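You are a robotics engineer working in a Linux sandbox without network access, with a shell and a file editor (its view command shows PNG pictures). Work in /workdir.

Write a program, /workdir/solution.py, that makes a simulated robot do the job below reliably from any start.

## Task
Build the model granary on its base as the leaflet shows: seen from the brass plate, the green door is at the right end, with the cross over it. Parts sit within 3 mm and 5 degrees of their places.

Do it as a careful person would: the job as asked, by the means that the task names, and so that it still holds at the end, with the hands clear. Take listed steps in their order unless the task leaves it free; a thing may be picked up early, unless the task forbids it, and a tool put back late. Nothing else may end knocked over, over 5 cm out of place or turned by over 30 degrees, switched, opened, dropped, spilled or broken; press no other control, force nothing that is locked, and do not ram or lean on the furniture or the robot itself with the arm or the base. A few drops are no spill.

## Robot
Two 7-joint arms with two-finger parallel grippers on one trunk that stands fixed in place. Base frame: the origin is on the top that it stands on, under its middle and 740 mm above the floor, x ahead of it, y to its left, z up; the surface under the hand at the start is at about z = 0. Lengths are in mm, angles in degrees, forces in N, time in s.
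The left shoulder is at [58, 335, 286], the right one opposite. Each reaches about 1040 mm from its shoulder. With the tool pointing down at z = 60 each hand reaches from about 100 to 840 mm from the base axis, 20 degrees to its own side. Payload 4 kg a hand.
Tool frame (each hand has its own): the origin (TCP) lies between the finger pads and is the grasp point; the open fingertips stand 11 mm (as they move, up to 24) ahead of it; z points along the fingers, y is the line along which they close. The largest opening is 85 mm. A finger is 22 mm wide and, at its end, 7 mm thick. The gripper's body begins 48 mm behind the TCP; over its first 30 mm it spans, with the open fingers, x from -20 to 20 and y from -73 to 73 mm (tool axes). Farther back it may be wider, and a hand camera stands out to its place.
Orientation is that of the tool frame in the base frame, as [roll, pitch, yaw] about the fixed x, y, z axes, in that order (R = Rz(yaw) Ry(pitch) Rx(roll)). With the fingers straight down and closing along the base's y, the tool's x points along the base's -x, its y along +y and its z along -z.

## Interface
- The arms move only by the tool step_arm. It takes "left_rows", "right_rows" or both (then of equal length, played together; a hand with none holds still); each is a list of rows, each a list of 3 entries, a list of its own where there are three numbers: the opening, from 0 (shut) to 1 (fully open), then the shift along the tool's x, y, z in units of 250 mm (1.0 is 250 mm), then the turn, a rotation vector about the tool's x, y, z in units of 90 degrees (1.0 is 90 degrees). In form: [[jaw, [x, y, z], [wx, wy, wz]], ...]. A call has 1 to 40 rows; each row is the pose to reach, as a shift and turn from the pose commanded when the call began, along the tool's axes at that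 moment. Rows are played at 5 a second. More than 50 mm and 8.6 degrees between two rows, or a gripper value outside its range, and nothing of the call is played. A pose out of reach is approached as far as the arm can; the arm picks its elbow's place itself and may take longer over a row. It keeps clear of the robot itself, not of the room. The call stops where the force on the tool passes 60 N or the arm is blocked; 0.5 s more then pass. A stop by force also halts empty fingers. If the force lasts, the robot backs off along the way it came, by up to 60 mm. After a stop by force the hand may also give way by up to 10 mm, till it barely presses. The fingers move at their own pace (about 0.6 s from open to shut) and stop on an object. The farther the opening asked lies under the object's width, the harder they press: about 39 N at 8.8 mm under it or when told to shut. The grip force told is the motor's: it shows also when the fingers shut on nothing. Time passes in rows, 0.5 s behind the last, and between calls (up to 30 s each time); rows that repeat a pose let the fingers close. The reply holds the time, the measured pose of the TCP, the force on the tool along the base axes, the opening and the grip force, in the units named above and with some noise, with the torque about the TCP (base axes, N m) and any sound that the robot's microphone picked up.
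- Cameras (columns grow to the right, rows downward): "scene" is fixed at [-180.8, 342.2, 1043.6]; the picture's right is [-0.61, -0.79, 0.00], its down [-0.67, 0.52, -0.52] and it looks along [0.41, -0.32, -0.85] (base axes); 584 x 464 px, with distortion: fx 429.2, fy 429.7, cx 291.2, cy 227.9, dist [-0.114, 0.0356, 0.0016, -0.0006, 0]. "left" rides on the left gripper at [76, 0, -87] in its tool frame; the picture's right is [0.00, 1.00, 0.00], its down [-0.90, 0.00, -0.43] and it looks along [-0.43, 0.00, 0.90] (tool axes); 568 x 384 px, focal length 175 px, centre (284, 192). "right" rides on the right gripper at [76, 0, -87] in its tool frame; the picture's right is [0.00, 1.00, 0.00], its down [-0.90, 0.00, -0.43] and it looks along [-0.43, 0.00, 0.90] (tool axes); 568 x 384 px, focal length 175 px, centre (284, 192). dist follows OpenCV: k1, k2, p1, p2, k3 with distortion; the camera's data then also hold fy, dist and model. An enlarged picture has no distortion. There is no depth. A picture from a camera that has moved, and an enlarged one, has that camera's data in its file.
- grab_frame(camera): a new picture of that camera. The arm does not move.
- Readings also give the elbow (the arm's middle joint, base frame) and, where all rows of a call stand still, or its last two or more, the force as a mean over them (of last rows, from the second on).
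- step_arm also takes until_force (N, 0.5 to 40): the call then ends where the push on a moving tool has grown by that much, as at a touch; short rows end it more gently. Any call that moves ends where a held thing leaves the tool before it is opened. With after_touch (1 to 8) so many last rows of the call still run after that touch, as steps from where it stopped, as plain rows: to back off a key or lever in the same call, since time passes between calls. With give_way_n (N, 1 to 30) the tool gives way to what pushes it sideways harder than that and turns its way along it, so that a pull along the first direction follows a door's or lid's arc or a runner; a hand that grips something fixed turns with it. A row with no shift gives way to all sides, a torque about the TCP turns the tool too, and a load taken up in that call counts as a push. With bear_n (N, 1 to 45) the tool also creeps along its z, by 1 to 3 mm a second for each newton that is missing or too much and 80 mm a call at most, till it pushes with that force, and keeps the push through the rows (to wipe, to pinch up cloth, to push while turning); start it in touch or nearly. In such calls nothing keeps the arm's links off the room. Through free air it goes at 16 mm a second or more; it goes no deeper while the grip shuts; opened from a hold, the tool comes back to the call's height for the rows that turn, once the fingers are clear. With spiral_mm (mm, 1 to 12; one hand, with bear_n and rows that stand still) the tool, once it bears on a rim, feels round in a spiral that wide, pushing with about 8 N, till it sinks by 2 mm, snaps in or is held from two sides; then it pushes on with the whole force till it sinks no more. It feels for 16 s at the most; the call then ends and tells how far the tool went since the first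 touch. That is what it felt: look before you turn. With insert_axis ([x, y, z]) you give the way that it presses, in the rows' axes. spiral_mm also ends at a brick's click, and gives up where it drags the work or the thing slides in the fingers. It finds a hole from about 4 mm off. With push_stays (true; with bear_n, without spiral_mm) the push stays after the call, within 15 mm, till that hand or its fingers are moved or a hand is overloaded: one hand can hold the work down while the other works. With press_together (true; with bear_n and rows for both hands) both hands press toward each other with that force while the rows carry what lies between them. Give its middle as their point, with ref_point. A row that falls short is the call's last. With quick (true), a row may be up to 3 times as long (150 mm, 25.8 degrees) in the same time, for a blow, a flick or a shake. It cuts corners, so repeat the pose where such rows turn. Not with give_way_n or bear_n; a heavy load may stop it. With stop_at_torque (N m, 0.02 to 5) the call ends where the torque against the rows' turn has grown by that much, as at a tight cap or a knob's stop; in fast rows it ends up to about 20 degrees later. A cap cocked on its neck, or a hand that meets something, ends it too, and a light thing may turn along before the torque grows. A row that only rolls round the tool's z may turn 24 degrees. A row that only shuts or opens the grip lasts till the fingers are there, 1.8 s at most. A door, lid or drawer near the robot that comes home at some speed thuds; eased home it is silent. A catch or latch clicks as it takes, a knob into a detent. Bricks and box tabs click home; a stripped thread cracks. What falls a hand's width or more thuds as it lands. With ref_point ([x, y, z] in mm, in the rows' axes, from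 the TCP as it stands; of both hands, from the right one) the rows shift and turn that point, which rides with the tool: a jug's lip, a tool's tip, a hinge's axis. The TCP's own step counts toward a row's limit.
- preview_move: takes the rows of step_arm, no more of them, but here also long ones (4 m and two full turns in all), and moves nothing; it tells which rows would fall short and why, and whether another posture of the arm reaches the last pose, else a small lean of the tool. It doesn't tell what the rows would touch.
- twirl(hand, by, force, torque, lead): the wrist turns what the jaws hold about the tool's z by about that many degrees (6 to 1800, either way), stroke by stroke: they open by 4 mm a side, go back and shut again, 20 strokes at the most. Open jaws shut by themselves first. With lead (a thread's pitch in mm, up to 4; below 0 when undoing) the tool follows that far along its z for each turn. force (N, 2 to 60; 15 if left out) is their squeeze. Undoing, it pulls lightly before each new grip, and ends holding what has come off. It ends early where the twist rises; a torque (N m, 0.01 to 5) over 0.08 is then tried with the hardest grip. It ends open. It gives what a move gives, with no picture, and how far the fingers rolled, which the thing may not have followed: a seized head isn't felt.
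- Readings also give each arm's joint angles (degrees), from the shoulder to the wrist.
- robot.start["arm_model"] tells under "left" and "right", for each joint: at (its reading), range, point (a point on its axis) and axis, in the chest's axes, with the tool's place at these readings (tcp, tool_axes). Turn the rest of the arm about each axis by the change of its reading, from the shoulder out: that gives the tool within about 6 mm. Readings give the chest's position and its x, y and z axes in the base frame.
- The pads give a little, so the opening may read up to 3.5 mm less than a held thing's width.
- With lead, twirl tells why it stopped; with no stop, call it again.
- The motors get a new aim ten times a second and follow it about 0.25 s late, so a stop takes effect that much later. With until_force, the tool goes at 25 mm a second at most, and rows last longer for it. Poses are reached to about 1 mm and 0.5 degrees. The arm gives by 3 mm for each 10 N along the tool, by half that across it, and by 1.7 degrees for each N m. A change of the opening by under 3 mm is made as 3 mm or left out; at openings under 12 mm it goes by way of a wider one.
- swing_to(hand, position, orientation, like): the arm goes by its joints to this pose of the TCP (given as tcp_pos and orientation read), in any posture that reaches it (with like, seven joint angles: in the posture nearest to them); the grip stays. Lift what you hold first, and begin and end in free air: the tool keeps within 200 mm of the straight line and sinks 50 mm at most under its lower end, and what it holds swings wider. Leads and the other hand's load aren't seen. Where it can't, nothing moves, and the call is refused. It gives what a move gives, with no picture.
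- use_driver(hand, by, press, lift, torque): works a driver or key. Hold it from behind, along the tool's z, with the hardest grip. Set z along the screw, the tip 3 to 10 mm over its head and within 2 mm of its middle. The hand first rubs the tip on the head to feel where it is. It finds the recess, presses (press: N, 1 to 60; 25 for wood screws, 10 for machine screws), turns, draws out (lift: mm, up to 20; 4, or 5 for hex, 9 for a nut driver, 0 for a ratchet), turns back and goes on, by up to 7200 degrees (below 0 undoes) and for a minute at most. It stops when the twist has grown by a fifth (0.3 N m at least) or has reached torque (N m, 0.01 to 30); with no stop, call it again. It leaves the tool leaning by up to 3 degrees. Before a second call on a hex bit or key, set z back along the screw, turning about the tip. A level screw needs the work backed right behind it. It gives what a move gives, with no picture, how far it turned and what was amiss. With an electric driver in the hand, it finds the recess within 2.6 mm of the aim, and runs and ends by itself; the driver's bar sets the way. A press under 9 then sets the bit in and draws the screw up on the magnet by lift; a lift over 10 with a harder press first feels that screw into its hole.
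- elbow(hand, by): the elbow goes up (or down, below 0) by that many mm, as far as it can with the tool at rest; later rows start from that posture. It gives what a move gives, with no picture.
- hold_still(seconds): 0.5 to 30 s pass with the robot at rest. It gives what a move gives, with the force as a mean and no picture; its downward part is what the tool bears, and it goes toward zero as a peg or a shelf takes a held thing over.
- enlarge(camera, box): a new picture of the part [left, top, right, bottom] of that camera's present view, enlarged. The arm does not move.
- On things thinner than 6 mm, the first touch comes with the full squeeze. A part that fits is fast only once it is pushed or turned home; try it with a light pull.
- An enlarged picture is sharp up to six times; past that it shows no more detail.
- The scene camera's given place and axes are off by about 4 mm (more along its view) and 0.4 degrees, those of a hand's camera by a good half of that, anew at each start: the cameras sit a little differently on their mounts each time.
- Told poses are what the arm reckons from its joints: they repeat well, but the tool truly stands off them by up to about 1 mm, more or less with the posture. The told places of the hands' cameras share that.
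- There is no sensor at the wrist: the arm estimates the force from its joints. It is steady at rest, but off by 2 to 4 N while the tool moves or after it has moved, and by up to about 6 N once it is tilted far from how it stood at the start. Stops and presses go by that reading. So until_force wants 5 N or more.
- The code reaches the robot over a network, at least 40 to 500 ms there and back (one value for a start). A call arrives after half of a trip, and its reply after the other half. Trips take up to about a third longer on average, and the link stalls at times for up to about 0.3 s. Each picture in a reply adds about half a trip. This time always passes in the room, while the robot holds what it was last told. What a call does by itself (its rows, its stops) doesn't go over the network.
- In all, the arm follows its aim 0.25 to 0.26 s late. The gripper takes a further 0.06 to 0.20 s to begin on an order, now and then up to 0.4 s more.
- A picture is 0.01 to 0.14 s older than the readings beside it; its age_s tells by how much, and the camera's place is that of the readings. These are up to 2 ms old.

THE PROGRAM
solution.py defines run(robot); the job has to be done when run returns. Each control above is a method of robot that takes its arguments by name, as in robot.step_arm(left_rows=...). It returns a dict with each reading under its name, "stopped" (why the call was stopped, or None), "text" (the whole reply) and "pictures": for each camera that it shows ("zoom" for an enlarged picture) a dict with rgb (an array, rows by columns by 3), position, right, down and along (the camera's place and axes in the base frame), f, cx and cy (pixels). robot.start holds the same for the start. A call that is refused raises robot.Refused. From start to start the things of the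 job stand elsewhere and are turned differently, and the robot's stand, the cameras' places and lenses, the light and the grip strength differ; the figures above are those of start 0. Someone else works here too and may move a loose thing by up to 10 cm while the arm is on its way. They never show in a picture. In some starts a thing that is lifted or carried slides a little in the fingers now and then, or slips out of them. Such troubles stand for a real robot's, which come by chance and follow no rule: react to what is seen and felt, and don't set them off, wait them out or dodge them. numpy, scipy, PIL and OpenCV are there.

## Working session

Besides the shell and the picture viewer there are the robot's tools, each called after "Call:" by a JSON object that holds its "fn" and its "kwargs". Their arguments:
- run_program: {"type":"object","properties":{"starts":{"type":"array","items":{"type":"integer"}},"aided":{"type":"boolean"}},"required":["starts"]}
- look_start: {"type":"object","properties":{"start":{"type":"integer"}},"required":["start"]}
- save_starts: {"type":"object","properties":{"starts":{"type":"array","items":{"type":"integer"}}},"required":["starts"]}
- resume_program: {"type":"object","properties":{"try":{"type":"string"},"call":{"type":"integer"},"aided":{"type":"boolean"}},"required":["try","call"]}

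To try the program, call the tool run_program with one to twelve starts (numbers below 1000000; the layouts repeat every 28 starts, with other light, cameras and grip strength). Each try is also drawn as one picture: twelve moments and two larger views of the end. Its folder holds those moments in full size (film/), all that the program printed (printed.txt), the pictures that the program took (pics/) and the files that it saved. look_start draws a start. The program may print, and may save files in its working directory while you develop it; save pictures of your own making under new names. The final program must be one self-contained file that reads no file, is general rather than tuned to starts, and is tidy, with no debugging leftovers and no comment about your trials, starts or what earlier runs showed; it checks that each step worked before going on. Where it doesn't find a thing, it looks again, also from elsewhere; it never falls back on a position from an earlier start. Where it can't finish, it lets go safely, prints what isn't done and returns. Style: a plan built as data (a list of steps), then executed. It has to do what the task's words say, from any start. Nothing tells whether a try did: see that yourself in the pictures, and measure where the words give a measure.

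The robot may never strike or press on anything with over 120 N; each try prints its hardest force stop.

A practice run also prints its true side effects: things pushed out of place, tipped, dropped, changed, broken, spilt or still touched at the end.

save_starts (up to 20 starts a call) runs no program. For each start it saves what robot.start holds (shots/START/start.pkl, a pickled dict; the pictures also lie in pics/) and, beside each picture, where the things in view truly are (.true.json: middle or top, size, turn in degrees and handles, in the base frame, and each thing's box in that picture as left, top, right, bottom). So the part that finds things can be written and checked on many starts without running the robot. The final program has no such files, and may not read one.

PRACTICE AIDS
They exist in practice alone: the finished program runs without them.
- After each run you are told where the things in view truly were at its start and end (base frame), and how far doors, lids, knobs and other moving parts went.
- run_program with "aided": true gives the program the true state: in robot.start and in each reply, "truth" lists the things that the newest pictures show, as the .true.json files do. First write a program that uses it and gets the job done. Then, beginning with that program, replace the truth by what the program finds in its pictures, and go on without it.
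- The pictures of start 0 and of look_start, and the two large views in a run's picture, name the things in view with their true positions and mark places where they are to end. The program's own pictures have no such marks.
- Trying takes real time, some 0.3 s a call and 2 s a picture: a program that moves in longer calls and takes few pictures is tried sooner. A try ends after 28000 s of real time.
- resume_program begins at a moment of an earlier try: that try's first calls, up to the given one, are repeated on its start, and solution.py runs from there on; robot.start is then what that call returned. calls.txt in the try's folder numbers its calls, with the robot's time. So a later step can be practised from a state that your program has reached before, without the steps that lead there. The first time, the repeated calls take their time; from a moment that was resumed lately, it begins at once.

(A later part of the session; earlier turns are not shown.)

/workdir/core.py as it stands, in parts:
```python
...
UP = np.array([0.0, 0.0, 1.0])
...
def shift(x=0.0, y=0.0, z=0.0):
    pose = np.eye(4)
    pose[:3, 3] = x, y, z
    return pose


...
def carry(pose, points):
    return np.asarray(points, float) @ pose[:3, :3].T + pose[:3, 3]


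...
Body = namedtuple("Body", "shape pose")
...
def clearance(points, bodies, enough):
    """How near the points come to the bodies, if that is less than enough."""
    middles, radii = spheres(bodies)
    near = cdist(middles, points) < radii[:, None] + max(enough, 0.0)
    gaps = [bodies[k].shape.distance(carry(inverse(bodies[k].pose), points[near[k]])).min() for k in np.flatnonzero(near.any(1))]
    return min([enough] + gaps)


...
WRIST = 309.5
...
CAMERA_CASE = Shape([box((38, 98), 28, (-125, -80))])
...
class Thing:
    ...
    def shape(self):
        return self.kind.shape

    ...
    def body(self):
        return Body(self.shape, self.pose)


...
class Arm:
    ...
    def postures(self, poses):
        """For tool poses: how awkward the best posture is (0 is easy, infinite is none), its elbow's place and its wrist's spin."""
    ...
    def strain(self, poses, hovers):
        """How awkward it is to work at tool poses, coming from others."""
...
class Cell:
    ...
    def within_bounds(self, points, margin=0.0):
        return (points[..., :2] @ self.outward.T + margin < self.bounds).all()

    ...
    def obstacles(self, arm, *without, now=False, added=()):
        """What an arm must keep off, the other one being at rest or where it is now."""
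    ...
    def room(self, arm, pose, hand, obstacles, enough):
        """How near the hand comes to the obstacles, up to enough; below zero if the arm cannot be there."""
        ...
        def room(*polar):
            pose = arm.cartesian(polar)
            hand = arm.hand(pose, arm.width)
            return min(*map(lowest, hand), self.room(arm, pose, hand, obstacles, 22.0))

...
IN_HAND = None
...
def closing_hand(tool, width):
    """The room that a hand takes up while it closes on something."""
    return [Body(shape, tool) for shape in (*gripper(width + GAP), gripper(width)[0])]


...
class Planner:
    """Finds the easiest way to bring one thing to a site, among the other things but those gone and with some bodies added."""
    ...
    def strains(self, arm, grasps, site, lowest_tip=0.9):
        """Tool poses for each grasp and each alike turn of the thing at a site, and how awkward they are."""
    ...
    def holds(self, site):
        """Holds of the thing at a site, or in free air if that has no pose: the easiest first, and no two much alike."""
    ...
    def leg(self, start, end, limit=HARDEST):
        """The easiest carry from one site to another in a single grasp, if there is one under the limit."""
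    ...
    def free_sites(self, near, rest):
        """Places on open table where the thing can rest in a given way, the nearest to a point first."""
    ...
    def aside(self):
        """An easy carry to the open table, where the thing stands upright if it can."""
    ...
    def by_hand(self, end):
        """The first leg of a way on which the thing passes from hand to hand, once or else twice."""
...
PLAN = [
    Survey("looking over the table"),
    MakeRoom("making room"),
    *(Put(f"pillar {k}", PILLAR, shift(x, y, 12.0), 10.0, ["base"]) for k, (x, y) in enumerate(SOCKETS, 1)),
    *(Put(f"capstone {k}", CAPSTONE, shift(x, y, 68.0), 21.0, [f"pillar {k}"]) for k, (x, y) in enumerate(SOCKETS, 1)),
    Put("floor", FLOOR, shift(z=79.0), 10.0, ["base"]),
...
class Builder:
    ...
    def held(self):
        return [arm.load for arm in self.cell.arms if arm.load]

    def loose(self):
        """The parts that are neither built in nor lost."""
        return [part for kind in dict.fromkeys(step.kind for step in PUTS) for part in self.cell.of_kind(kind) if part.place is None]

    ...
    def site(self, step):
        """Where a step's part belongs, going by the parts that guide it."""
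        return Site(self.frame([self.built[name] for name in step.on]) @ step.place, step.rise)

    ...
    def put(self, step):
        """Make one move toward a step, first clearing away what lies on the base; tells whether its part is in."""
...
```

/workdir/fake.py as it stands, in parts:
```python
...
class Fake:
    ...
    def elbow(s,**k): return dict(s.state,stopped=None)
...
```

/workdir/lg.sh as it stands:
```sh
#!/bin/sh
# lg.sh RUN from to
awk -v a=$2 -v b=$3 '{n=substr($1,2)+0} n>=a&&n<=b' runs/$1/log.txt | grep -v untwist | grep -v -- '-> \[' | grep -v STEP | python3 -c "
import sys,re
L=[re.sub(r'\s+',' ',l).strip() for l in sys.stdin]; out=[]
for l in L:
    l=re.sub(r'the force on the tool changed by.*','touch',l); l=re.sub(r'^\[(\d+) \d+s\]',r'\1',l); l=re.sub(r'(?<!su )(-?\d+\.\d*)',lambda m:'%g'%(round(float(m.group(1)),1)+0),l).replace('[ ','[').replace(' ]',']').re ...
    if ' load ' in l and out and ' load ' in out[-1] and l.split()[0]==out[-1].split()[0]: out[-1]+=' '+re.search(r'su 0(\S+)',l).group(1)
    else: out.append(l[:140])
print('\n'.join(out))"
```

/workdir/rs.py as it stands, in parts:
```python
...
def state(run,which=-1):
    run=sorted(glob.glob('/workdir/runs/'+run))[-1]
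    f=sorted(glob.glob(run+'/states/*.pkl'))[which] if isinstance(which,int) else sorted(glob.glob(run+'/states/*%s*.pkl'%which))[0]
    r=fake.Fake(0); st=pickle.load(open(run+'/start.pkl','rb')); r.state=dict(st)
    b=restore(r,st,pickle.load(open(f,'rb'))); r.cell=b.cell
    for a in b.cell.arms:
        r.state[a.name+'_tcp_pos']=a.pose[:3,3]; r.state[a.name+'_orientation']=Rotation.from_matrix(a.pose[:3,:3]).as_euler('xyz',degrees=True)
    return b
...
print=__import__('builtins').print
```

```bash
cd /workdir && export OMP_NUM_THREADS=1 && cat src/h_cell.py
```

```text
# ---------------------------------------------------------------- the table with both arms over it

LARGE = (LEAFLET, BASE, ROOF, FLOOR, WALL_RACK, TRAY, GABLE_RACK)
STANDS = (BASE, WALL_RACK, TRAY, GABLE_RACK)
SMALL = (PILLAR,) * 6 + (CAPSTONE,) * 6 + (CROSS, PINNACLE)
SURVEY_HEIGHT = 335.0

Obstacles = namedtuple("Obstacles", "bodies cloud tall")


def explore(start, end, free):
    """Chains of polar poses from one to another, found by growing trees of free moves from both until they meet."""
    dice, scale = np.random.default_rng(0), np.array([1.0, 7.0, 1.0, 5.0, 5.0, 1.5])
    low = np.minimum(np.minimum(start, end) - [30, 25, 0, 15, 15, 30], [220, 180, 400, 0, 0, 0])
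    high = np.maximum(np.maximum(start, end) + [30, 25, 60, 15, 15, 30], [450, -180, 380, 0, 0, 0])

    def grow(tree, goal):
        chain = tree[np.linalg.norm(([one[-1] for one in tree] - goal) * scale, axis=1).argmin()]
        for via in np.linspace(chain[-1], goal, 2 + int(np.linalg.norm((goal - chain[-1]) * scale) / 45.0))[1:]:
            if not free(chain[-1], via):
                break
            chain = chain + [via]
            tree.append(chain)
        return chain

    trees = [[start]], [[end]]
    for k in range(400):
        one = grow(trees[k % 2], dice.uniform(low, high))
        other = grow(trees[1 - k % 2], one[-1])
        if np.allclose(one[-1], other[-1]):
            chain, vias = (one + other[::-1])[::(-1) ** k], [start]
            while len(chain) > 1:
                chain = chain[next((far for far in range(len(chain) - 1, 1, -1) if free(chain[0], chain[far])), 1):]
                vias.append(chain[0])
            yield vias
            trees = [[start]], [[end]]


class Cell:
    """Knows where things are, and moves the arms between them."""

    def __init__(self, robot):
        self.arms = [Arm(robot, name) for name in ("left", "right")]
        self.things, self.tried = [], []
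        self.corners = table_outline([View(picture) for picture in robot.start["pictures"].values()])
        self.top = Body(Shape([np.array([[x, y, z] for x, y in self.corners for z in (-1.0, 0.0)])]), np.eye(4))
        middles = (self.corners + np.roll(self.corners, 1, 0)) / 2
        self.outward = unit(middles - self.corners.mean(0))
        self.rims = (middles * self.outward).sum(1)
        half_widths = np.linalg.norm(middles - self.corners.mean(0), axis=1)
        self.long_sides = half_widths < half_widths.mean()
        self.set_bounds(self.long_sides & (self.rims > 200.0))

    def set_bounds(self, walls):
        """Keep the arms inside those of the table's edges where a wall may stand, and near its ends."""
        self.bounds = self.rims + np.where(walls, -25.0, np.where(self.long_sides, 400.0, 55.0))
        self.rests = {}
        for arm in self.arms:
            poses = [arm.cartesian([290.0, arm.side * azimuth, 350.0, 0.0, 0.0, 0.0]) for azimuth in range(70, -31, -10)]
            self.rests[arm] = next((pose for pose in poses if self.within_bounds(carry(pose, gripper(OPENING)[1].corners), 15.0)), poses[-1])

    def within_bounds(self, points, margin=0.0):
        return (points[..., :2] @ self.outward.T + margin < self.bounds).all()

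    def on_table(self, points, margin=0.0):
        return (points[..., :2] @ self.outward.T + margin < self.rims).all(-1)

    def other(self, arm):
        return self.arms[1 - self.arms.index(arm)]

    def bodies(self, *without):
        return [Body(MAST, np.eye(4))] + [thing.body for thing in self.things if thing not in without and not thing.lost]

    def obstacles(self, arm, *without, now=False, added=()):
        """What an arm must keep off, the other one being at rest or where it is now."""
        other = self.other(arm)
        rest = self.rests[other]
        idle = [other.links(rest, other.postures([rest])[1][0]), Body(gripper(OPENING)[1], rest), Body(CAMERA_CASE, rest)]
        bodies = [*self.bodies(arm.load, *without), *added, *(other.bodies() if now or other.waits else idle), Body(arm.column, np.eye(4))]
        cloud = np.vstack([carry(pose, shape.skin(5.0 if shape.radius < 160 else 14.0)) for shape, pose in bodies])
        return Obstacles(bodies, cloud[cloud[:, 2] > 1.0], [body for body in bodies[:-1] if body.shape.radius > 160])

    def room(self, arm, pose, hand, obstacles, enough):
        """How near the hand comes to the obstacles, up to enough; below zero if the arm cannot be there."""
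        (strain,), (elbow,), _ = arm.postures([pose])
        forearm = np.linspace(elbow, carry(pose, -WRIST * UP), 5)
        hand = hand + [Body(CAMERA_CASE, pose)]
        corners = np.vstack([carry(body.pose, body.shape.corners) for body in hand])
        if not (np.isfinite(strain) and self.within_bounds(corners) and self.within_bounds(forearm, 40.0)):
            return -1.0
        if clearance(forearm, obstacles.tall, 70.0) < 70.0 or min(lowest(hand[1]), lowest(hand[-1])) < 6.0:
            return -1.0
        low, high = corners.min(0) - enough, corners.max(0) + enough
        cloud = obstacles.cloud[obstacles.cloud[:, 2] > low[2]]
        least = clearance(cloud[((cloud > low) & (cloud < high)).all(1)], hand, enough)
        return clearance(corners, obstacles.bodies, least) if 0.0 < least < min(enough, 8.0) else least

    def detours(self, arm, start, end):
        """Polar poses to pass on the way: up, in towards the shoulder, round it, out and down; the plainest first."""
        far, top = max(start[0], end[0]), max(start[2], end[2])
        ways = itertools.product((0.0, 35.0, 70.0, 120.0, 180.0, 260.0), [far] + [radius for radius in (520.0, 400.0, 290.0) if radius < far])
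        for lift, radius in sorted(ways, key=lambda way: way[0] + 1.2 * (far - way[1])):
            high = [arm.raised(polar, top + lift) for polar in (start, end)]
            yield [start, high[0], *(np.array([min(polar[0], radius), *polar[1:]]) for polar in high), high[1], end]

    def routes(self, arm, goal):
        """Free ways to a pose, as lists of poses; plain ones that keep well clear of everything come first."""
        start, end = arm.polar_now(), arm.wound(goal, *arm.postures([goal])[2])
        obstacles = self.obstacles(arm, now=True)

        @functools.cache
        def room(*polar):
            pose = arm.cartesian(polar)
            hand = arm.hand(pose, arm.width)
            return min(*map(lowest, hand), self.room(arm, pose, hand, obstacles, 22.0))

        def free(a, b):
            poses = arm.arc(a, b, 1.0 if margin > 20.0 else 2.0)
            for polar in (arm.polar(pose).round(3) for pose in poses[len(poses) // 2::-1] + poses[len(poses) // 2:]):
                needs = [room(*one) - 3.0 + 0.06 * max(apart(arm.cartesian(one), arm.cartesian(polar))[0] - 60.0, 0.0) for one in (start, end)]
                if room(*polar) < min(margin, *needs):
                    return False
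            return True

        for margin, plain in ((22.0, True), (12.0, True), (16.0, False), (9.0, False)):
            for vias in self.detours(arm, start, end) if plain else explore(start, end, free):
                if all(itertools.starmap(free, itertools.pairwise(vias))):
                    legs = itertools.starmap(arm.arc, itertools.pairwise(vias))
                    yield [pose for leg in legs for pose in leg + leg[-1:]][:-1]

    def pass_along(self, arm, path):
        """Follow a path stretch by stretch, in short ones where it is awkward, keeping the elbow from straying; tells whether it got to the end.
        A part that may swing is carried slowly and by feel."""
        obstacles, options = self.obstacles(arm, now=True), {"until_force": 15.0} if arm.overhung() else {}
        while path:
            easy = sum(1 for _ in itertools.takewhile(arm.at_ease, path[:12]))
            stretch, path = path[:max(easy, 2)], path[max(easy, 2):]
            if arm.follow(stretch, **options):
                return False
            if abs(arm.joints[2]) > 35.0 and self.room(arm, arm.aim, arm.hand(arm.aim, arm.width), obstacles, 30.0) >= 30.0:
                arm.untwist()
        return True

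    def follow_route(self, arm, goal, onward):
        """Take the first route that the robot can follow, also on to the onward poses; tells whether it got there."""
        for path in itertools.islice(self.routes(arm, goal), 8):
            if not path or arm.can_follow(path[::-max(2, len(path) // 18)][::-1] + onward):
                if self.pass_along(arm, path):
                    return True
                arm.move(shift(z=30.0) @ arm.aim)
                if arm.overhung():
                    arm.shunned.append(goal)
                    raise Lost(arm.load, "was stopped on its way")
                break
        return False

    def give_way(self, arm):
        """Take the other arm out of this one's way, unless it is holding something out to it."""
        if not self.other(arm).waits:
            self.park(self.other(arm))

    def travel(self, arm, goal, *onward):
        self.give_way(arm)
        if not self.follow_route(arm, goal, list(onward)):
            if next(self.routes(arm, goal), None) is not None:
                self.park(arm)
            if not self.follow_route(arm, goal, list(onward)):
                arm.shunned.append(goal)
                raise Trouble(f"the {arm.name} arm finds no way to {goal[:3, 3].round()}")

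    def at_rest(self, arm):
        return max(apart(arm.aim, self.rests[arm])) < 5.0

    def park(self, arm):
        if not (self.at_rest(arm) or any(self.follow_route(arm, self.rests[arm], []) for _ in range(2))):
            raise Trouble(f"the {arm.name} arm finds no way back")

    def stations(self, points, count):
        """Arms and poses, clear above everything, from which the points are all seen from several sides; untried ones if they will do."""
        choices = []
        for arm in self.arms:
            obstacles = self.obstacles(arm)
            rings = ((270.0, 12.0), (300.0, -5.0), (430.0, 0.0), (580.0, 0.0), (760.0, -25.0))
            for (radius, lean), azimuth, spin in itertools.product(rings, range(-75, 106, 20), (0.0, -80.0, 80.0)):
                pose = arm.cartesian([radius, arm.side * azimuth, SURVEY_HEIGHT, 0.0, lean, spin])
                if pose[1, 3] * arm.side > -60.0 and pose[0, 3] > 0.0:
                    view = arm.view_from(pose)
                    pixels, steepness = view.project(points), -unit(points - view.eye)[:, 2]
                    seen = view.shows(pixels, 25) & (pixels[:, 1] < 205)
                    if seen.any() and self.room(arm, pose, view.screens, obstacles, 30.0) >= 30.0:
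                        seen &= ~hidden(view.eye, points, obstacles.bodies)
                        choices.append((arm, pose, seen * np.clip((steepness - 0.5) / 0.25, 0, 1), view.eye))
        sights, eyes = np.array([choice[2] for choice in choices]), np.reshape([choice[3] for choice in choices], (-1, 3))
        novelty = cdist(eyes, [np.zeros(3), *self.tried]).min(1)
        chosen, covered, fresh = [], (novelty < 5.0) @ sights, np.clip(novelty / 100.0, 0.2, 1)
        for _ in range(min(count, len(choices))):
            best = np.argmax(fresh * (sights @ 0.5 ** covered))
            chosen.append(choices[best][:2])
            self.tried.append(eyes[best])
            covered += sights[best]
            fresh *= np.clip(np.linalg.norm(eyes - eyes[best], axis=1) / 160.0, 0, 1)
        return chosen

    def look_round(self, points, count):
        """Wide pictures of the points from several stations, as lists by arm."""
        views = {arm: [] for arm in self.arms}
        stations = self.stations(points, count)
        while stations:
            def effort(k):
                arm, pose = stations[k]
                change = (arm.polar(pose) - arm.polar_now()) * [1.0, 8.0, 1.0, 5.0, 5.0, 5.0]
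                return np.linalg.norm(change) + 5000.0 * self.at_rest(arm)

            arm, pose = stations.pop(min(range(len(stations)), key=effort))
            try:
                self.travel(arm, pose)
            except Trouble:
                continue
            for half, shown in zip(([0, 20, 284, 212], [284, 20, 568, 212]), (np.less, np.greater)):
                if shown(arm.view_from(pose).project(points)[:, 0], 284).any():
                    views[arm].append(self.screened(arm, arm.enlarge(half)))
        return views

    def spots(self, spacing):
        """Points all over that part of the table which the arms reach."""
        points = Grid(self.corners.min(0), self.corners.max(0), spacing).points.reshape(-1, 2)
        points = np.column_stack([points, np.zeros(len(points))])
        nearest = np.min([np.linalg.norm(points[:, :2] - arm.shoulder[:2], axis=1) for arm in self.arms], axis=0)
        return points[self.on_table(points, 20.0) & (nearest < 1040.0) & (nearest > 60.0) & (points[:, 0] > -40.0)]

    def screened(self, arm, view):
        """One arm's view, knowing where both arms may be in its way."""
        view.screens += arm.bodies()[:1] + self.other(arm).bodies()
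        return view

    def first_survey(self):
        """Look over the whole table with both hands; returns each arm's views."""
        for arm in self.arms:
            start = arm.polar_now()
            high = arm.raised(start, max(start[2], SURVEY_HEIGHT))
            arm.follow(arm.arc(start, high) + arm.arc(high, high * [1, 1, 1, 0, 0, 0]))
            arm.untwist()
        return self.look_round(self.spots(40.0), 15)

    def forget_all(self):
        """Begin with the whole kit, none of it found yet."""
        self.things = [Thing(kind, np.eye(4)) for kind in LARGE + SMALL]
        for carrier in list(self.things):
            for kind, place in carrier.kind.cargo:
                self.things.append(Thing(kind, place))
                self.things[-1].carrier = carrier
            self.mark(carrier, lost=True)

    def riders(self, thing):
        return [rider for rider in self.things if rider.carrier is thing]

    def mark(self, thing, lost):
        for one in [thing] + self.riders(thing):
            one.lost = lost

    def identify(self, views, kinds, least):
        """Note where the views show lost things of the given kinds."""
        wanted = [thing for thing in self.things if thing.lost and thing.carrier is None and thing.kind in kinds]
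        known = self.bodies() + [Body(arm.column, np.eye(4)) for arm in self.arms]
        for found in recognise([thing.kind for thing in wanted], views, known, self.top, least) if wanted else ():
            thing = next(thing for thing in wanted if thing.lost and thing.kind is found.kind)
            reversed_ = (thing.kind is BASE or thing.kind.cargo) and apart(found.pose, thing.pose)[1] > 90.0
            self.relocate(thing, found.pose @ turn(z=180.0) if reversed_ else thing.kind.settled(found.pose))
            self.mark(thing, lost=False)

    def of_kind(self, kind):
        return [thing for thing in self.things if thing.kind is kind and not thing.lost]

    def identify_all(self, views, small=True):
        for kind in LARGE:
            self.identify(views, [kind], 0.12)
        for least in (0.5, 0.42, 0.34, 0.26, 0.15) * small:
            self.identify(views, (*SMALL, DOOR_GABLE, PLAIN_GABLE, WALL), least)

    def take_stock(self, by_arm):
        """Calibrate the hand cameras on the large things, then find everything."""
        views = sum(by_arm.values(), [])
        for arm, own in by_arm.items():
            arm.tint = table_tint(own)
            for view in own:
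                view.tint = arm.tint
        for small in (False, True):
            self.forget_all()
            self.identify_all(views, small)
            for arm, own in by_arm.items():
                arm.mount = calibrate(own, [thing.body for thing in self.things if thing.kind is not LEAFLET and not thing.lost])
                for view in own:
                    view.remount(arm.mount)

    def with_panel(self, panel, choices, views):
        """Which of the choices, each a thing and a pose for it, has the panel; looks again if the views do not tell."""
        for _ in range(3):
            votes = []
            for thing, pose in choices:
                contrast, pixels = panel_contrast(panel, pose, views, self.bodies(thing))
                votes.append(np.clip(contrast - 0.18, -0.2, 0.2) * min(pixels, 200.0))
            if np.ptp(votes) > 8.0:
                return choices[np.argmax(votes)]
            ahead = np.vstack([carry(pose, panel.outer + 40.0 * panel.normal) for _, pose in choices])
            views = views + sum(self.look_round(ahead, 5).values(), [])
        raise Trouble(f"the {panel.name} is not to be seen")

    def orient(self, views):
        """Tell the base's front by its plate, the door gable by its door, and the wall's side by the leaflet."""
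        for leaflet in self.of_kind(LEAFLET):
            nearness = np.where(self.long_sides, self.rims - self.outward @ leaflet.pose[:2, 3], np.inf)
            self.set_bounds(nearness == nearness.min())
        if not (self.of_kind(BASE) and self.of_kind(GABLE_RACK)):
            raise Trouble("the base or the gables are not to be found")
        base, pose = self.with_panel(BRASS_PLATE, [(base, base.pose @ turn(z=yaw)) for base in self.of_kind(BASE) for yaw in (0, 180)], views)
        base.pose, base.place = pose, np.eye(4)
        self.tell_gables(self.of_kind(PLAIN_GABLE), views)

    def tell_gables(self, gables, views):
        with_door, _ = self.with_panel(GREEN_DOOR, [(gable, gable.pose) for gable in gables], views)
        for gable in gables:
            gable.kind = DOOR_GABLE if gable is with_door else PLAIN_GABLE

    def relocate(self, thing, pose):
        """Note a thing's new pose; whatever it carries goes with it."""
        for rider in self.riders(thing):
            rider.pose = pose @ inverse(thing.pose) @ rider.pose
        thing.pose = pose

    def review(self, views, things):
        """Count as lost those of the things that the views should show plainly and do not."""
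        loads = [arm.load for arm in self.arms]
        for thing in things:
            if not (thing.lost or thing in loads):
                found = fit(thing.body, views, self.bodies(thing, *loads), None, freedom((2, 2, 1, 0, 0, 1)))
                if found.count > 25 and found.support < 0.25:
                    self.mark(thing, lost=True)

    def hunt_for(self, part, views, radius):
        """Note where the views show a lost part, however it lies."""
        things = [thing for thing in self.things if not thing.lost and thing.kind is not LEAFLET]
        pose = hunt(part, views, things, self.bodies(*things), self.top, radius + part.shape.radius) if views and radius < np.inf else None
        if pose is not None:
            part.pose, part.lost = part.kind.settled(pose), False

    def search(self, thing):
        """Look for a lost thing, first round where it was and then farther off.  Stands and built parts count as there unless seen elsewhere."""
        self.mark(thing, lost=True)
        stands = [one for one in self.things if one.kind in STANDS]
        parts = [one for one in self.things if one.kind not in STANDS + (LEAFLET,)]
        spots, last, gathered = self.spots(30.0) + 26.0 * UP, carry(thing.pose, thing.shape.centre), []
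        for radius, count in ((110.0, 4), (110.0, 5), (250.0, 7), (np.inf, 15))[0 if thing.pose[:2, 3].any() else -1:]:
            near = spots[np.linalg.norm(spots[:, :2] - last[:2], axis=1) < radius + thing.shape.radius]
            views = sum(self.look_round(np.vstack([near, *[last] * 10]), count).values(), [])
            gathered = (gathered + views)[-20:]
            if thing in parts and thing.carrier is None:
                self.hunt_for(thing, gathered, radius)
            self.review(views, stands)
            for stand in stands:
                self.identify(views, [stand.kind], 0.12)
                stand.lost &= stand is thing or not stand.pose[:2, 3].any()
            self.review(views, parts)
            for part in sorted((part for part in parts if part.lost), key=lambda part: part is not thing):
                if apart(part.pose, thing.pose)[0] < radius + 250.0:
                    self.hunt_for(part, views, radius)
                if part.place is not None:
                    part.lost = False
                elif not (part.carrier and part.carrier.lost):
                    part.carrier = None
            if count > 4:
                self.identify_all(views)
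            if not thing.lost:
                fallen = [gable for gable in self.of_kind(DOOR_GABLE) + self.of_kind(PLAIN_GABLE) if not plumb(gable.pose)]
                with contextlib.suppress(Trouble):
                    if len(fallen) == 2:
                        self.tell_gables(fallen, views)
                return self.tried.clear()
        raise Gone(f"the {thing.kind.name} is nowhere to be seen")
```

```bash
cd /workdir && export OMP_NUM_THREADS=1 && cat > t123.py <<'E'
from rs import *
b=state('056_start119','0344'); c=b.cell
step=PLAN[b.done]; site=b.site(step)
part=b.held()[0]; P=Planner(c,part)
pick,=P.holds(IN_HAND); arm=pick.arm
(tools,),(strains,)=P.strains(pick.arm,[pick.grasp],site,lowest_tip=-3.0)
def why(t):
  for h in (0,8,24,40):
    pose=shift(z=h)@t
    (strain,), (elbow,), _ = arm.postures([pose])
    forearm = np.linspace(elbow, carry(pose, -WRIST * UP), 5)
    hand=closing_hand(pose,20.9)+[Body(CAMERA_CASE, pose)]
    corners = np.vstack([carry(body.pose, body.shape.corners) for body in hand])
    print(h,strain.round(2),elbow.round(),c.within_bounds(corners),c.within_bounds(forearm,40),clearance(forearm,P.obstacles[arm].tall,100),c.room(arm,pose,hand[:-1],P.obstacles[arm],30))
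why(tools[2])
b2=state('056_start119','0331'); c2=b2.cell
part=[p for p in b2.loose() if p.kind is step.kind][1]; P2=Planner(c2,part); l=P2.leg(P2.start,site); why(l.put.tool)
for h in P2.holds(site): print(h.arm.name,round(h.cost,1),h.tool[:3,2].round(2),h.tool[:3,0].round(2))
E
python3 t123.py
```

```text
0 0.03 [ 51. 112. 646.] True True 68.48407860778943 -1.0
8 0.01 [ 52. 122. 652.] True True 69.25175860778941 -1.0
24 0.0 [ 53. 143. 663.] True True 70.78711860778941 13.912749530870741
40 0.0 [ 53. 164. 673.] True True 72.3224786077894 15.705265497954926
0 0.03 [ 53. 111. 645.] True True 70.74754560324166 13.669603193205432
8 0.01 [ 54. 122. 652.] True True 71.51522560324165 14.603480188981507
24 0.0 [ 54. 143. 663.] True True 73.05058560324167 16.384241099926356
40 0.0 [ 55. 164. 673.] True True 74.58594560324167 18.02626403127239
left 1.0 [ 0.1   0.49 -0.87] [-0.17 -0.85 -0.5 ]
left 1.1 [-0.63  0.13 -0.77] [-0.75  0.15  0.64]
right 2.8 [ 0.03  0.17 -0.98] [-0.19 -0.97 -0.17]
right 3.1 [-0.49  0.1  -0.87] [ 0.85 -0.17 -0.5 ]
right 3.3 [ 0.07  0.34 -0.94] [0.19 0.92 0.34]
right 3.5 [-0.63  0.13 -0.77] [-0.75  0.15  0.64]
right 7.4 [-0.17  0.03 -0.98] [ 0.97 -0.19 -0.17]
right 8.6 [ 0.07  0.34 -0.94] [0.19 0.92 0.34]
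left 9.8 [-0.63  0.13 -0.77] [-0.75  0.15  0.64]
right 10.8 [-0.49  0.1  -0.87] [ 0.85 -0.17 -0.5 ]
right 12.2 [-0.63  0.13 -0.77] [-0.75  0.15  0.64]
```

```bash
cd /workdir && ./lg.sh 056_start54 1100 1300 | cut -c1-200 | head -70; ls runs/056_start54*/states | tail -22 | tr '\n' ' '; sed -n '/^class Thing/,/^class Trouble/p' src/c_parts.py | head -40; sed -n '/^class Kind/,/^class Thing/p' src/c_parts.py
```

```text
1102 fit#558 measure plain gable [3.6 2.2 0.6 5.4 1 -5.5] su 0.12 n 425
1102 PRINT pillar 6: the plain gable is not where it was
1104 search plain gable [436.3 -323.8 47.2]
1124 found plain gable [417.6 -320.6 30.9] up [0.1 1 -0.1] lost []
1124 pick plain gable [417.6 -320.6 30.9] right cost 0.3 tilt 22 width 40 rise 0 exit [0 0 1]
1133 fit#559 measure plain gable [0 -0.2 0 0.1 -0.2 0.2] su 0.73 n 384
1134 home_in err [0.1 0.1 -0.2 -0.2 0.3 -0.2]
1135 descend short 0 err [0 -0.1 0.4 -0.2 0.3 -0.2] F [1.4 -0.9 1.5]
1136 jaw 30 -> 40 27N F [1.8 -0.7 1.1]
1139 fit#560 load plain gable [-0.4 -0.1 -1 0 0 0] su 0.41 n 96 .29 .09 .89
1139 set_down plain gable [525.5 -256.8 8] up [0 -1 0] cost 0 tilt 4
1145 fit#564 load plain gable [-0.1 0 -1.7 0 0 0] su 0.15 n 96 .34 .18 .35 .33 .40 .37 .34 .31 .26 .81 .93 .74 .23 .23 .19
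1145 PRINT pillar 6: the plain gable has turned in the fingers
1145 set_down plain gable [525.5 -256.8 8] up [0 -1 0] cost 0.3 tilt 21
1150 fit#580 load plain gable [0 -0.1 -0.9 0 0 0] su 0.22 n 88 .38 .33 .38 .35 .35 .36 .30 .36 .60 .89 .84 .30 .27 .16 .16
1150 PRINT pillar 6: the plain gable has turned in the fingers
1150 PRINT pillar 6: the plain gable cannot be from where it seems to be
1151 fit#596 load plain gable [0.1 0 0.1 0 0 0] su 0.89 n 99 .56
1151 PRINT pillar 6: the plain gable cannot be from where it seems to be
1152 fit#598 load plain gable [0 0 0 0 0 0] su 0.89 n 99 .65
1152 PRINT pillar 6: the plain gable cannot be from where it seems to be
1153 fit#600 load plain gable [0 0 -0.1 0 0 0] su 0.89 n 98 .64
1153 PRINT pillar 6: the plain gable cannot be from where it seems to be
1154 fit#602 load plain gable [0 0 0 0 0 0] su 0.89 n 98 .63
1154 PRINT pillar 6: the plain gable cannot be from where it seems to be
1155 fit#604 load plain gable [0 0 0 0 0 0] su 0.89 n 98 .63
1155 PRINT pillar 6: the plain gable cannot be from where it seems to be
1156 fit#606 load plain gable [0 0 -0.1 0 0 0] su 0.88 n 98 .60
1156 PRINT pillar 6: the plain gable cannot be from where it seems to be
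1157 fit#608 load plain gable [0 0 0 0 0 0] su 0.89 n 98 .58
1157 PRINT pillar 6: the plain gable cannot be from where it seems to be
1158 fit#610 load plain gable [0 0 0 0 0 0] su 0.88 n 98 .50
1158 PRINT pillar 6: the plain gable cannot be from where it seems to be
1159 fit#612 load plain gable [0 0 0 0 0 0] su 0.88 n 98 .47
1159 PRINT pillar 6: the plain gable cannot be from where it seems to be
1159 PRINT Stopped: no way is left for pillar 6 Not done: pillar 6, capstone 1, capstone 2, capstone 3, capstone 4, capstone 5, capstone 6, 
1160 descend short 0 err [0.5 0.2 0 0 0 0] F [1.5 0.8 -1.6]
1139_pillar_6.pkl 1145_pillar_6.pkl 1150_pillar_6.pkl 1150_recover.pkl 1151_pillar_6.pkl 1151_recover.pkl 1152_pillar_6.pkl 1152_recover.pkl 1153_pillar_6.pkl 1153_recover.pkl 1154_pillar_6.pkl 1154_recover.pkl 1155_pillar_6.pkl 1155_recover.pkl 1156_pillar_6.pkl 1156_recover.pkl 1157_pillar_6.pkl 1157_recover.pkl 1158_pillar_6.pkl 1158_recover.pkl 1159_pillar_6.pkl 1169_end.pkl class Thing:
    """One thing, where it was last seen and last taken from.  A built part has a place on the base; an unwanted one is to be set aside."""

    def __init__(self, kind, pose):
        self.kind, self.pose, self.origin = kind, pose, pose
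        self.place = self.carrier = None
        self.lost = self.unwanted = self.shifted = self.turned = self.stuck = False
        self.refusals = self.doubts = 0

    @property
    def shape(self):
        return self.kind.shape

    @property
    def body(self):
        return Body(self.shape, self.pose)


class Kind:
    """A sort of thing: its shape and paint, how many turns about z look alike, where fingers can take it,
    how else it may rest, at what angles it may lean, what it carries at the start, and any flips that leave it as it was."""

    def __init__(self, name, shape, paint, turns, grips=(), rests=(), leans=(), cargo=(), flips=()):
        self.name, self.shape, self.paint, self.turns, self.grips, self.cargo = name, shape, paint, turns, grips, cargo
        self.small = shape.radius < 50.0
        self.regrasp = 8.0 if turns > 2 else 20.0 if self.small else 1000.0
        self.symmetries = np.array([turn(z=360.0 * k / turns) @ flip for flip in (np.eye(4), *flips) for k in range(turns)])
        attitudes = (np.eye(4), *rests, *(turn(y=angle) for angle in leans))
        self.attitudes = [shift(z=-carry(attitude, shape.corners)[:, 2].min()) @ attitude for attitude in attitudes]
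        self.rests = self.attitudes[:1 + len(rests)]

    def levelled(self, pose):
        """A pose tipped about its middle into the nearest way of resting."""
        middle = carry(pose, self.shape.centre)
        up = max((pose[:3, :3] @ (rest @ symmetry)[2, :3] for rest in self.rests for symmetry in self.symmetries), key=UP.dot)
        tip = unit(np.cross(up, UP)) * np.degrees(np.arccos(min(up[2], 1.0)))
        return shift(*middle) @ turn(*tip) @ shift(*-middle) @ pose

    def fallen(self, pose):
        """The nearest pose of rest on the table."""
        return shift(z=-lowest(Body(self.shape, self.levelled(pose)))) @ self.levelled(pose)

    def settled(self, pose):
        """The pose at rest on the table, or else on some level top, if a pose is very nearly that."""
        for choice, slack in ((self.fallen(pose), 4.0), (self.levelled(pose), 1.5)):
            if apart(choice, pose)[1] < 11.5 and np.abs(carry(choice - pose, self.shape.corners)).max() < slack:
                return choice
        return pose

    def loaded_skin(self, spacing):
        return np.vstack([self.shape.skin(spacing)] + [carry(place, part.shape.skin(spacing)) for part, place in self.cargo])

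    def grasps(self):
        """Tool poses in the thing's frame: each grip, from either side, tilted about the line of closing."""
        skin, found = self.loaded_skin(1.5 if self.small else 3.0), []
        for grip in self.grips:
            sides = (0, 180) if self.turns == 1 or grip.axis in ("z", "tiles") else (0,)
            for side, tilt, depth, aside in itertools.product(sides, grip.tilts, grip.depths, grip.asides):
                tips = shift(*grip.point) @ CLOSING[grip.axis] @ DOWN @ turn(z=side) @ turn(y=tilt) @ shift(aside, 0.0, depth)
                x, y, z = carry(inverse(tips), skin).T
                width = 2 * np.abs(y[(np.abs(x) < 12.5) & (z < 1.5) & (z > -39.0) & (np.abs(y) < grip.width / 2 + GAP)]).max()
                if width < grip.width + 2.0:
                    tool = tips @ shift(z=-fingertip(width))
                    hand = [Body(gripper(width)[1], tool)] + [Body(shape, tool) for shape in (*gripper(width + GAP), CAMERA_CASE)]
                    if clearance(skin, hand, 1.5) >= 1.5:
                        found.append(Grasp(tool, width, grip.cost + (aside / 6) ** 2 + 0.7 * grip.depths.index(depth)))
        return found


def gable_shape(panels):
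    slope = 28.0 / 47.0
    inner = [(-34.5, 0), (34.5, 0), (34.5, 94 - 34.5 * slope), (0, 94), (-34.5, 94 - 34.5 * slope)]
    rib = box((-8, -2.7), (41.75, 47), (0, 66.5))
    pieces = [slab((-2.7, 8), [(-47, 0), (47, 0), (47, 66), (0, 94), (-47, 66)]), slab((-8, -2.7), inner),
              rib, mirrored(rib, 1), box(9.4, 40, (-10, 0))]
    marks = [(np.array([[8.3, y, z] for y, z in ((left, low), (right, low), (right, high), (left, high))]), np.eye(3)[0])
             for left, right, low, high in panels]
    return Shape(pieces, marks)


def finial_shape(*top):
    return Shape([loft(oblong(5, 9, 0), box(8, 12, (1.5, 10.1))), box(16.1, 16.1, (10.1, 18.2)), *top])


SOCKETS = [(x, y) for x in (-78.0, 0.0, 78.0) for y in (-29.1, 29.1)]
ENDS = (103.8, -103.8)
RIM = 7.55
ROOF_SLOPE = slab((-121.4, 121.4), [(0, 40.25), (60.2, 4.65), (58.1, 0), (0, 34.6)])
BALL = loft(*(circle(8.2 * np.cos(a), 50.2 + 4.1 * np.sin(a), sides=12) for a in np.radians(range(-75, 76, 30))))

BASE = Kind("base", Shape([box(270, 140, (0, 22)), box(70, (-70.5, -70), (4, 19))],
                          [(oblong(15, 15, 22, x, y), UP) for x, y in SOCKETS]), "grey", 1)
PILLAR = Kind("pillar", Shape([box(13.5, 13.5, (0, 10.6)), loft(oblong(23.1, 23.1, 10.6), oblong(17.3, 17.3, 56)),
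                               loft(circle(5.9, 56, sides=12), circle(5.9, 74, sides=12), circle(2.9, 77, sides=12))]),
              "grey", 4, [Grip((0, 0, 44), "x", 20.0, (14, 7)), Grip((0, 0, 24), "x", 22.0, (7,), 4.0, (0,))],
              [turn(y=93.65)], (72, 50, 115))
CAPSTONE = Kind("capstone", Shape([loft(circle(41.5, 0), circle(41.9, RIM), circle(7.3, 10.5))],
                                  [(circle(7.3, 10.55, sides=12), UP), (circle(7.3, -0.05, sides=12), -UP)]),
                "grey", 24, [Grip((0, 0, 4.4), "x", 41.5, (3.2, 2.2, 1.2), 0.0, (0, -4, 4, -7, 7, -9, 9))], [turn(y=180)])
FLOOR = Kind("floor", Shape([box(232, 100, (0, 12)), box(47, 25, (12, 36.5))],
                            [(circle(8.2, 12, x, y, 12), UP) for x, y in SOCKETS] + [(oblong(10.4, 41, 12, x), UP) for x in ENDS]),
             "grey", 2, [Grip((0, 0, 24), "y", 25.0, (9, 5)), Grip((0, 0, 24), "x", 47.0, (9, 5), 0.4), Grip((0, 40, 6), "z", 12.0, (8,), 9.0, (0,))])
GABLE_GRIPS = [Grip((0, 0, 72), "x", 16.0, (14,)), Grip((0, 0, -6), "y", 40.0, (4, 2, -0.5), 2.0, (0, -4, 4, -7, 7, -9, 9), range(0, 181, 10)),
               *(Grip((0, y, z), "x", 16.0, (12,), cost, (0,)) for y in (-22, 22) for z, cost in ((62, 0.6), (30, 2.0)))]
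DOOR_GABLE = Kind("door gable", gable_shape([(-18, 18, 3.5, 59)]), "grey", 1, GABLE_GRIPS, [turn(y=90), turn(y=-90)])
PLAIN_GABLE = Kind("plain gable", gable_shape([]), "grey", 1, GABLE_GRIPS, [turn(y=90), turn(y=-90)])
# The short edges at a wall's ends, repeated to count as much as the long ones.
WALL_ENDS = [(np.array([[x, -2.5, z], [x, 2.5, z]]), UP if z else -UP) for x in (-99.8, 99.8) for z in (0, 66)] * 7
WALL = Kind("wall", Shape([box(199.6, 5.92, (0, 66))], WALL_ENDS), "red", 2,
            [*(Grip((x, 0, 55.5), "y", 6.1, (14, 6), abs(x) / 7, (0,)) for x in (0, 15, -15, 35, -35, 70, -70, 88, -88)),
             *(Grip((x, 0, 33), "z", 66.0, (2, 1), 1.0, (0, -4, 4)) for x in (0, 45, 85))], [turn(x=90)], flips=[shift(z=66) @ turn(x=180)])
ROOF = Kind("roof", Shape([ROOF_SLOPE, mirrored(ROOF_SLOPE, 1), box(186.5, 13.8, (35, 51.2))]
                          + [box((x - 10.4, x + 10.4), 20.85, (35, 57.25)) for x in ENDS],
                          [(oblong(8.95, 12.9, 57.25, x), UP) for x in ENDS]), "red", 2,
            [Grip((0, 0, 45), "y", 13.8, (5, 3)), *(Grip((x, 49.0, 8.35), "tiles", 5.1, (12, 6), 9.0 + abs(x) / 20, (0,)) for x in (0, 60, -60))], [turn(x=133.4)])
CROSS = Kind("cross", finial_shape(box(7.9, 7.9, (18.2, 60)), box(7.9, 34, (40.1, 47))), "grey", 2,
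             [Grip((0, 0, 44), "x", 7.9, (14, 4)), Grip((0, 0, 43.5), "y", 34.0, (9, 3), 0.4), Grip((0, 0, 14), "y", 16.1, (5, 2), 2.0)],
             [turn(y=95)], (72, 50))
PINNACLE = Kind("pinnacle", finial_shape(loft(box(14.1, 14.1, (18.2, 27.2)), oblong(4.8, 4.8, 47)), BALL), "grey", 2,
                [*(Grip((0, 0, 18), axis, 16.1, (5, 2)) for axis in "xy"), *(Grip((0, 0, 15), axis, 22.8, (5,), 4.0, (0, -4, 4)) for axis in ("x+y", "x-y"))],
                [turn(y=97), turn(y=97) @ turn(z=90)], (72, 50))
GABLE_RACK = Kind("gable rack", Shape([box(210, 70, (0, 16.6))], [(oblong(9, 13, 16.6, x), UP) for x in (-82, 82)]), "wood", 2,
                  [Grip((x, 0, 10), "y", 70.0, (6, 2)) for x in (92, 75)], cargo=[(PLAIN_GABLE, turn(z=yaw) @ shift(28, 0, 16.6)) for yaw in (0, 180)])
WALL_RACK = Kind("wall rack", Shape([box(221.3, 70.6, (0, 16.4))]), "wood", 2,
                 [Grip((x, 20, 60.7), "y", 6.1, (14, 6), (x / 30) ** 2, (0,)) for x in (-70, -35, 0, 35, 70)], cargo=[(WALL, shift(0, y, 5.1)) for y in (-20, 20)])
TRAY = Kind("tray", Shape([box(149.5, 93, (0, 16.4))]), "wood", 2)
LEAFLET = Kind("leaflet", Shape([slab((-211, 211), [(-96, 0), (95, 0), (95, 4), (60, 262), (55, 264.5), (-96, 3)])]), "grey", 2, rests=[turn(z=180)])
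MAST = Shape([loft(circle(96, 0, sides=12), circle(96, 100, sides=12)), box((-110, 84), 70, (98, 125)),
              loft(circle(46, 125, sides=8), circle(46, 700, -60, sides=8))])


Panel = namedtuple("Panel", "name inner outer normal area hue")


def lattice(xs, ys, zs):
    return np.array(list(itertools.product(xs, ys, zs)), float)


BRASS_PLATE = Panel("brass plate", lattice(range(-28, 29, 8), [-70.6], (9, 11.5, 14)), lattice((-70, -60, -50, 50, 60, 70), [-70.6], (9, 11.5, 14)),
                    np.array([0.0, -1.0, 0.0]), 1050.0, np.array([1.0, 0.0, -1.0]))
GREEN_DOOR = Panel("green door", lattice([8.4], (-10, -4, 4, 10), range(12, 53, 8)), lattice([8.4], (-38, -30, 30, 38), range(12, 53, 8)),
                   np.array([1.0, 0.0, 0.0]), 2000.0, np.array([-1.0, 1.0, 0.0]))


class Thing:
```

```bash
cd /workdir && export OMP_NUM_THREADS=1 && cat > t123.py <<'E'
from rs import *
import time
b=state('056_start54','1151_pillar'); c=b.cell
part=b.held()[0]; P=Planner(c,part); arm=[a for a in c.arms if a.load][0]
print(part.pose.round(2)); print(arm.pose.round(2)); print(arm.held.round(2), part.turned)
t=time.time(); print(P.aside(), time.time()-t)
for rest in part.kind.rests:
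    site=next(P.free_sites(part.pose[:3,3],rest)); t=time.time()
    l=P.by_hand(site); print(site.pose[:3,3].round(),site.pose[:3,2].round(1), l and (l.cost,l.put.site.pose.round(2),l.taker.grasp.tool.round(1)), time.time()-t)
E
python3 t123.py; ./lg.sh 056_start54 600 1102 | grep -v -e fit# -e home_in -e descend -e ' jaw ' | cut -c1-160 | head -90
```

```text
[[   0.     -1.     -0.    526.06]
 [  -0.22    0.     -0.98 -256.76]
 [   0.98    0.     -0.22   36.12]
 [   0.      0.      0.      1.  ]]
[[   0.     -1.     -0.    525.96]
 [  -0.94   -0.     -0.35 -237.17]
 [   0.35    0.     -0.94   51.33]
 [   0.      0.      0.      1.  ]]
[[ 0.55 -0.    0.83 12.94]
 [ 0.    1.    0.   -0.11]
 [-0.83 -0.    0.55 21.16]
 [ 0.    0.    0.    1.  ]] True
None 1.3960151672363281
[ 526. -249.   10.] [0. 0. 1.] (np.float64(6.168133226311426), array([[ -0.03,   0.99,  -0.11, 391.47],
       [  0.22,   0.11,   0.97, -39.48],
       [  0.98,   0.  ,  -0.22, 290.72],
       [  0.  ,   0.  ,   0.  ,   1.  ]]), array([[ 0. , -1. ,  0. , -0. ],
       [-1. , -0. , -0.2,  1.8],
       [ 0.2,  0. , -1. , 82. ],
       [ 0. ,  0. ,  0. ,  1. ]])) 0.6848244667053223
[ 496. -329.    8.] [0.7 0.7 0. ] (np.float64(5.990493918548519), array([[  -0.08,    0.94,   -0.33,  436.3 ],
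       [   0.21,    0.34,    0.92, -133.51],
       [   0.98,    0.  ,   -0.22,  243.17],
       [   0.  ,    0.  ,    0.  ,    1.  ]]), array([[-0. ,  1. ,  0. , -0. ],
       [ 0.8,  0. , -0.6,  6.5],
       [-0.6,  0. , -0.8, 79.8],
       [ 0. ,  0. ,  0. ,  1. ]])) 0.1031494140625
[ 526. -257.    8.] [-0. -1.  0.] (np.float64(5.990493918548519), array([[  -0.08,    0.94,   -0.33,  436.3 ],
       [   0.21,    0.34,    0.92, -133.51],
       [   0.98,    0.  ,   -0.22,  243.17],
       [   0.  ,    0.  ,    0.  ,    1.  ]]), array([[-0. ,  1. ,  0. , -0. ],
       [ 0.8,  0. , -0.6,  6.5],
       [-0.6,  0. , -0.8, 79.8],
       [ 0. ,  0. ,  0. ,  1. ]])) 0.11578869819641113
602 placed capstone 5 off [0.1 -0.6 0 0 0 0] in base [79.8 -29.2 68]
602 pick capstone [423.2 356.2 0] left cost 0 tilt 0 width 41.9 rise 0 exit [0 0 1]
644 placed capstone 6 off [-0.1 -0.4 0 0 0 -0.6] in base [79.2 27.8 68]
644 pick floor [132.8 -526.7 0] right cost 0.1 tilt 10 width 25 rise 0 exit [0 0 1]
679 placed floor off [0 -1 0 0 0 0.1] in base [1 -0.1 79]
679 pick door gable [435.5 -447.5 16.6] right cost 0.1 tilt 0 width 16 rise 12 exit [0 0 1]
723 step_arm STOP stopped in row 10 (right hand): touch
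730 placed door gable off [-0.6 0.1 0 0 0 0.1] in base [104.7 0 91]
730 pick plain gable [437.2 -503.5 16.6] right cost 0 tilt 0 width 16 rise 12 exit [0 0 1]
747 FORCED DROP
748 step_arm STOP the held thing left the tool []
748 SLIP plain gable at [435.2 -356.7 208.1] width 6.7
748 PRINT plain gable: the plain gable slipped out of the fingers
750 search plain gable [435.2 -356.7 208.1]
765 found plain gable [436.3 -323.8 47.2] up [-0.4 0.9 0] lost []
765 clear_way plain gable ['door gable']
765 pick door gable [347.6 -318.3 91] right cost 0 tilt 0 width 16 rise 12 exit [0 0 1]
779 set_down door gable [300.5 -423.8 10] up [0 0 1] cost 0.2 tilt 0
792 clear_way plain gable ['floor']
792 pick floor [331.9 -215.9 79] right cost 0.3 tilt 10 width 25 rise 12 exit [0 0 1]
811 set_down floor [225.5 -498.8 0] up [0 0 1] cost 0.1 tilt 10
819 clear_way plain gable ['capstone']
819 pick capstone [371.1 -288.8 68] right cost 0.1 tilt 0 width 41.9 rise 22 exit [0 0 1]
833 set_down capstone [450.5 -148.8 0] up [0 0 1] cost 0 tilt 0
844 clear_way plain gable ['capstone']
844 pick capstone [314.9 -298.3 68] right cost 0.1 tilt 10 width 41.9 rise 20 exit [0 0 1]
864 set_down capstone [175.5 -148.8 0] up [0 0 1] cost 0.1 tilt 10
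870 step_arm STOP stopped in row 6 (right hand): touch
872 clear_way plain gable ['capstone']
872 pick capstone [359.2 -211.4 68] right cost 0 tilt 0 width 41.9 rise 0 exit [0 0 1]
886 set_down capstone [525.5 -173.8 0] up [0 0 1] cost 0 tilt 0
891 step_arm STOP stopped in row 6 (right hand): touch
893 clear_way plain gable ['capstone']
893 pick capstone [303.6 -219.8 68] right cost 0 tilt 0 width 41.9 rise 22 exit [0 0 1]
906 set_down capstone [150.5 -73.8 0] up [0 0 1] cost 0.3 tilt 0
915 clear_way plain gable ['capstone']
915 pick capstone [346.4 -133.7 68] right cost 0 tilt 0 width 41.9 rise 10 exit [0 0 1]
932 set_down capstone [175.5 1.2 0] up [0 0 1] cost 0 tilt 0
938 step_arm STOP stopped in row 6 (right hand): touch
940 clear_way plain gable ['capstone']
940 pick capstone [289.5 -142.4 68] left cost 0.9 tilt 0 width 41.9 rise 0 exit [0 0 1]
959 set_down capstone [75.5 -148.8 0] up [0 0 1] cost 1 tilt 0
966 clear_way plain gable ['pillar']
966 pick pillar [371.3 -288.4 12] right cost 0.5 tilt 10 width 20 rise 12 exit [0 0 1]
1018 step_arm STOP stopped in row 7 (right hand): touch
1019 PRINT pillar 6: the pillar is not clear for the fingers
1021 search pillar [371.4 -288.1 12.7]
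1047 found pillar [371.4 -287.6 12.9] up [0.1 0 1] lost []
1047 pick pillar [371.4 -287.6 12.9] left cost 5.4 tilt 16 width 21.3 rise 12 exit [0 0 1]
1067 set_down pillar [0.5 -173.8 0] up [0 0 1] cost 1.7 tilt 20
1077 pick plain gable [436.3 -323.8 47.2] left cost 7.6 tilt 51 width 16 rise 0 exit [0 0 1]
1102 PRINT pillar 6: the plain gable is not where it was
```

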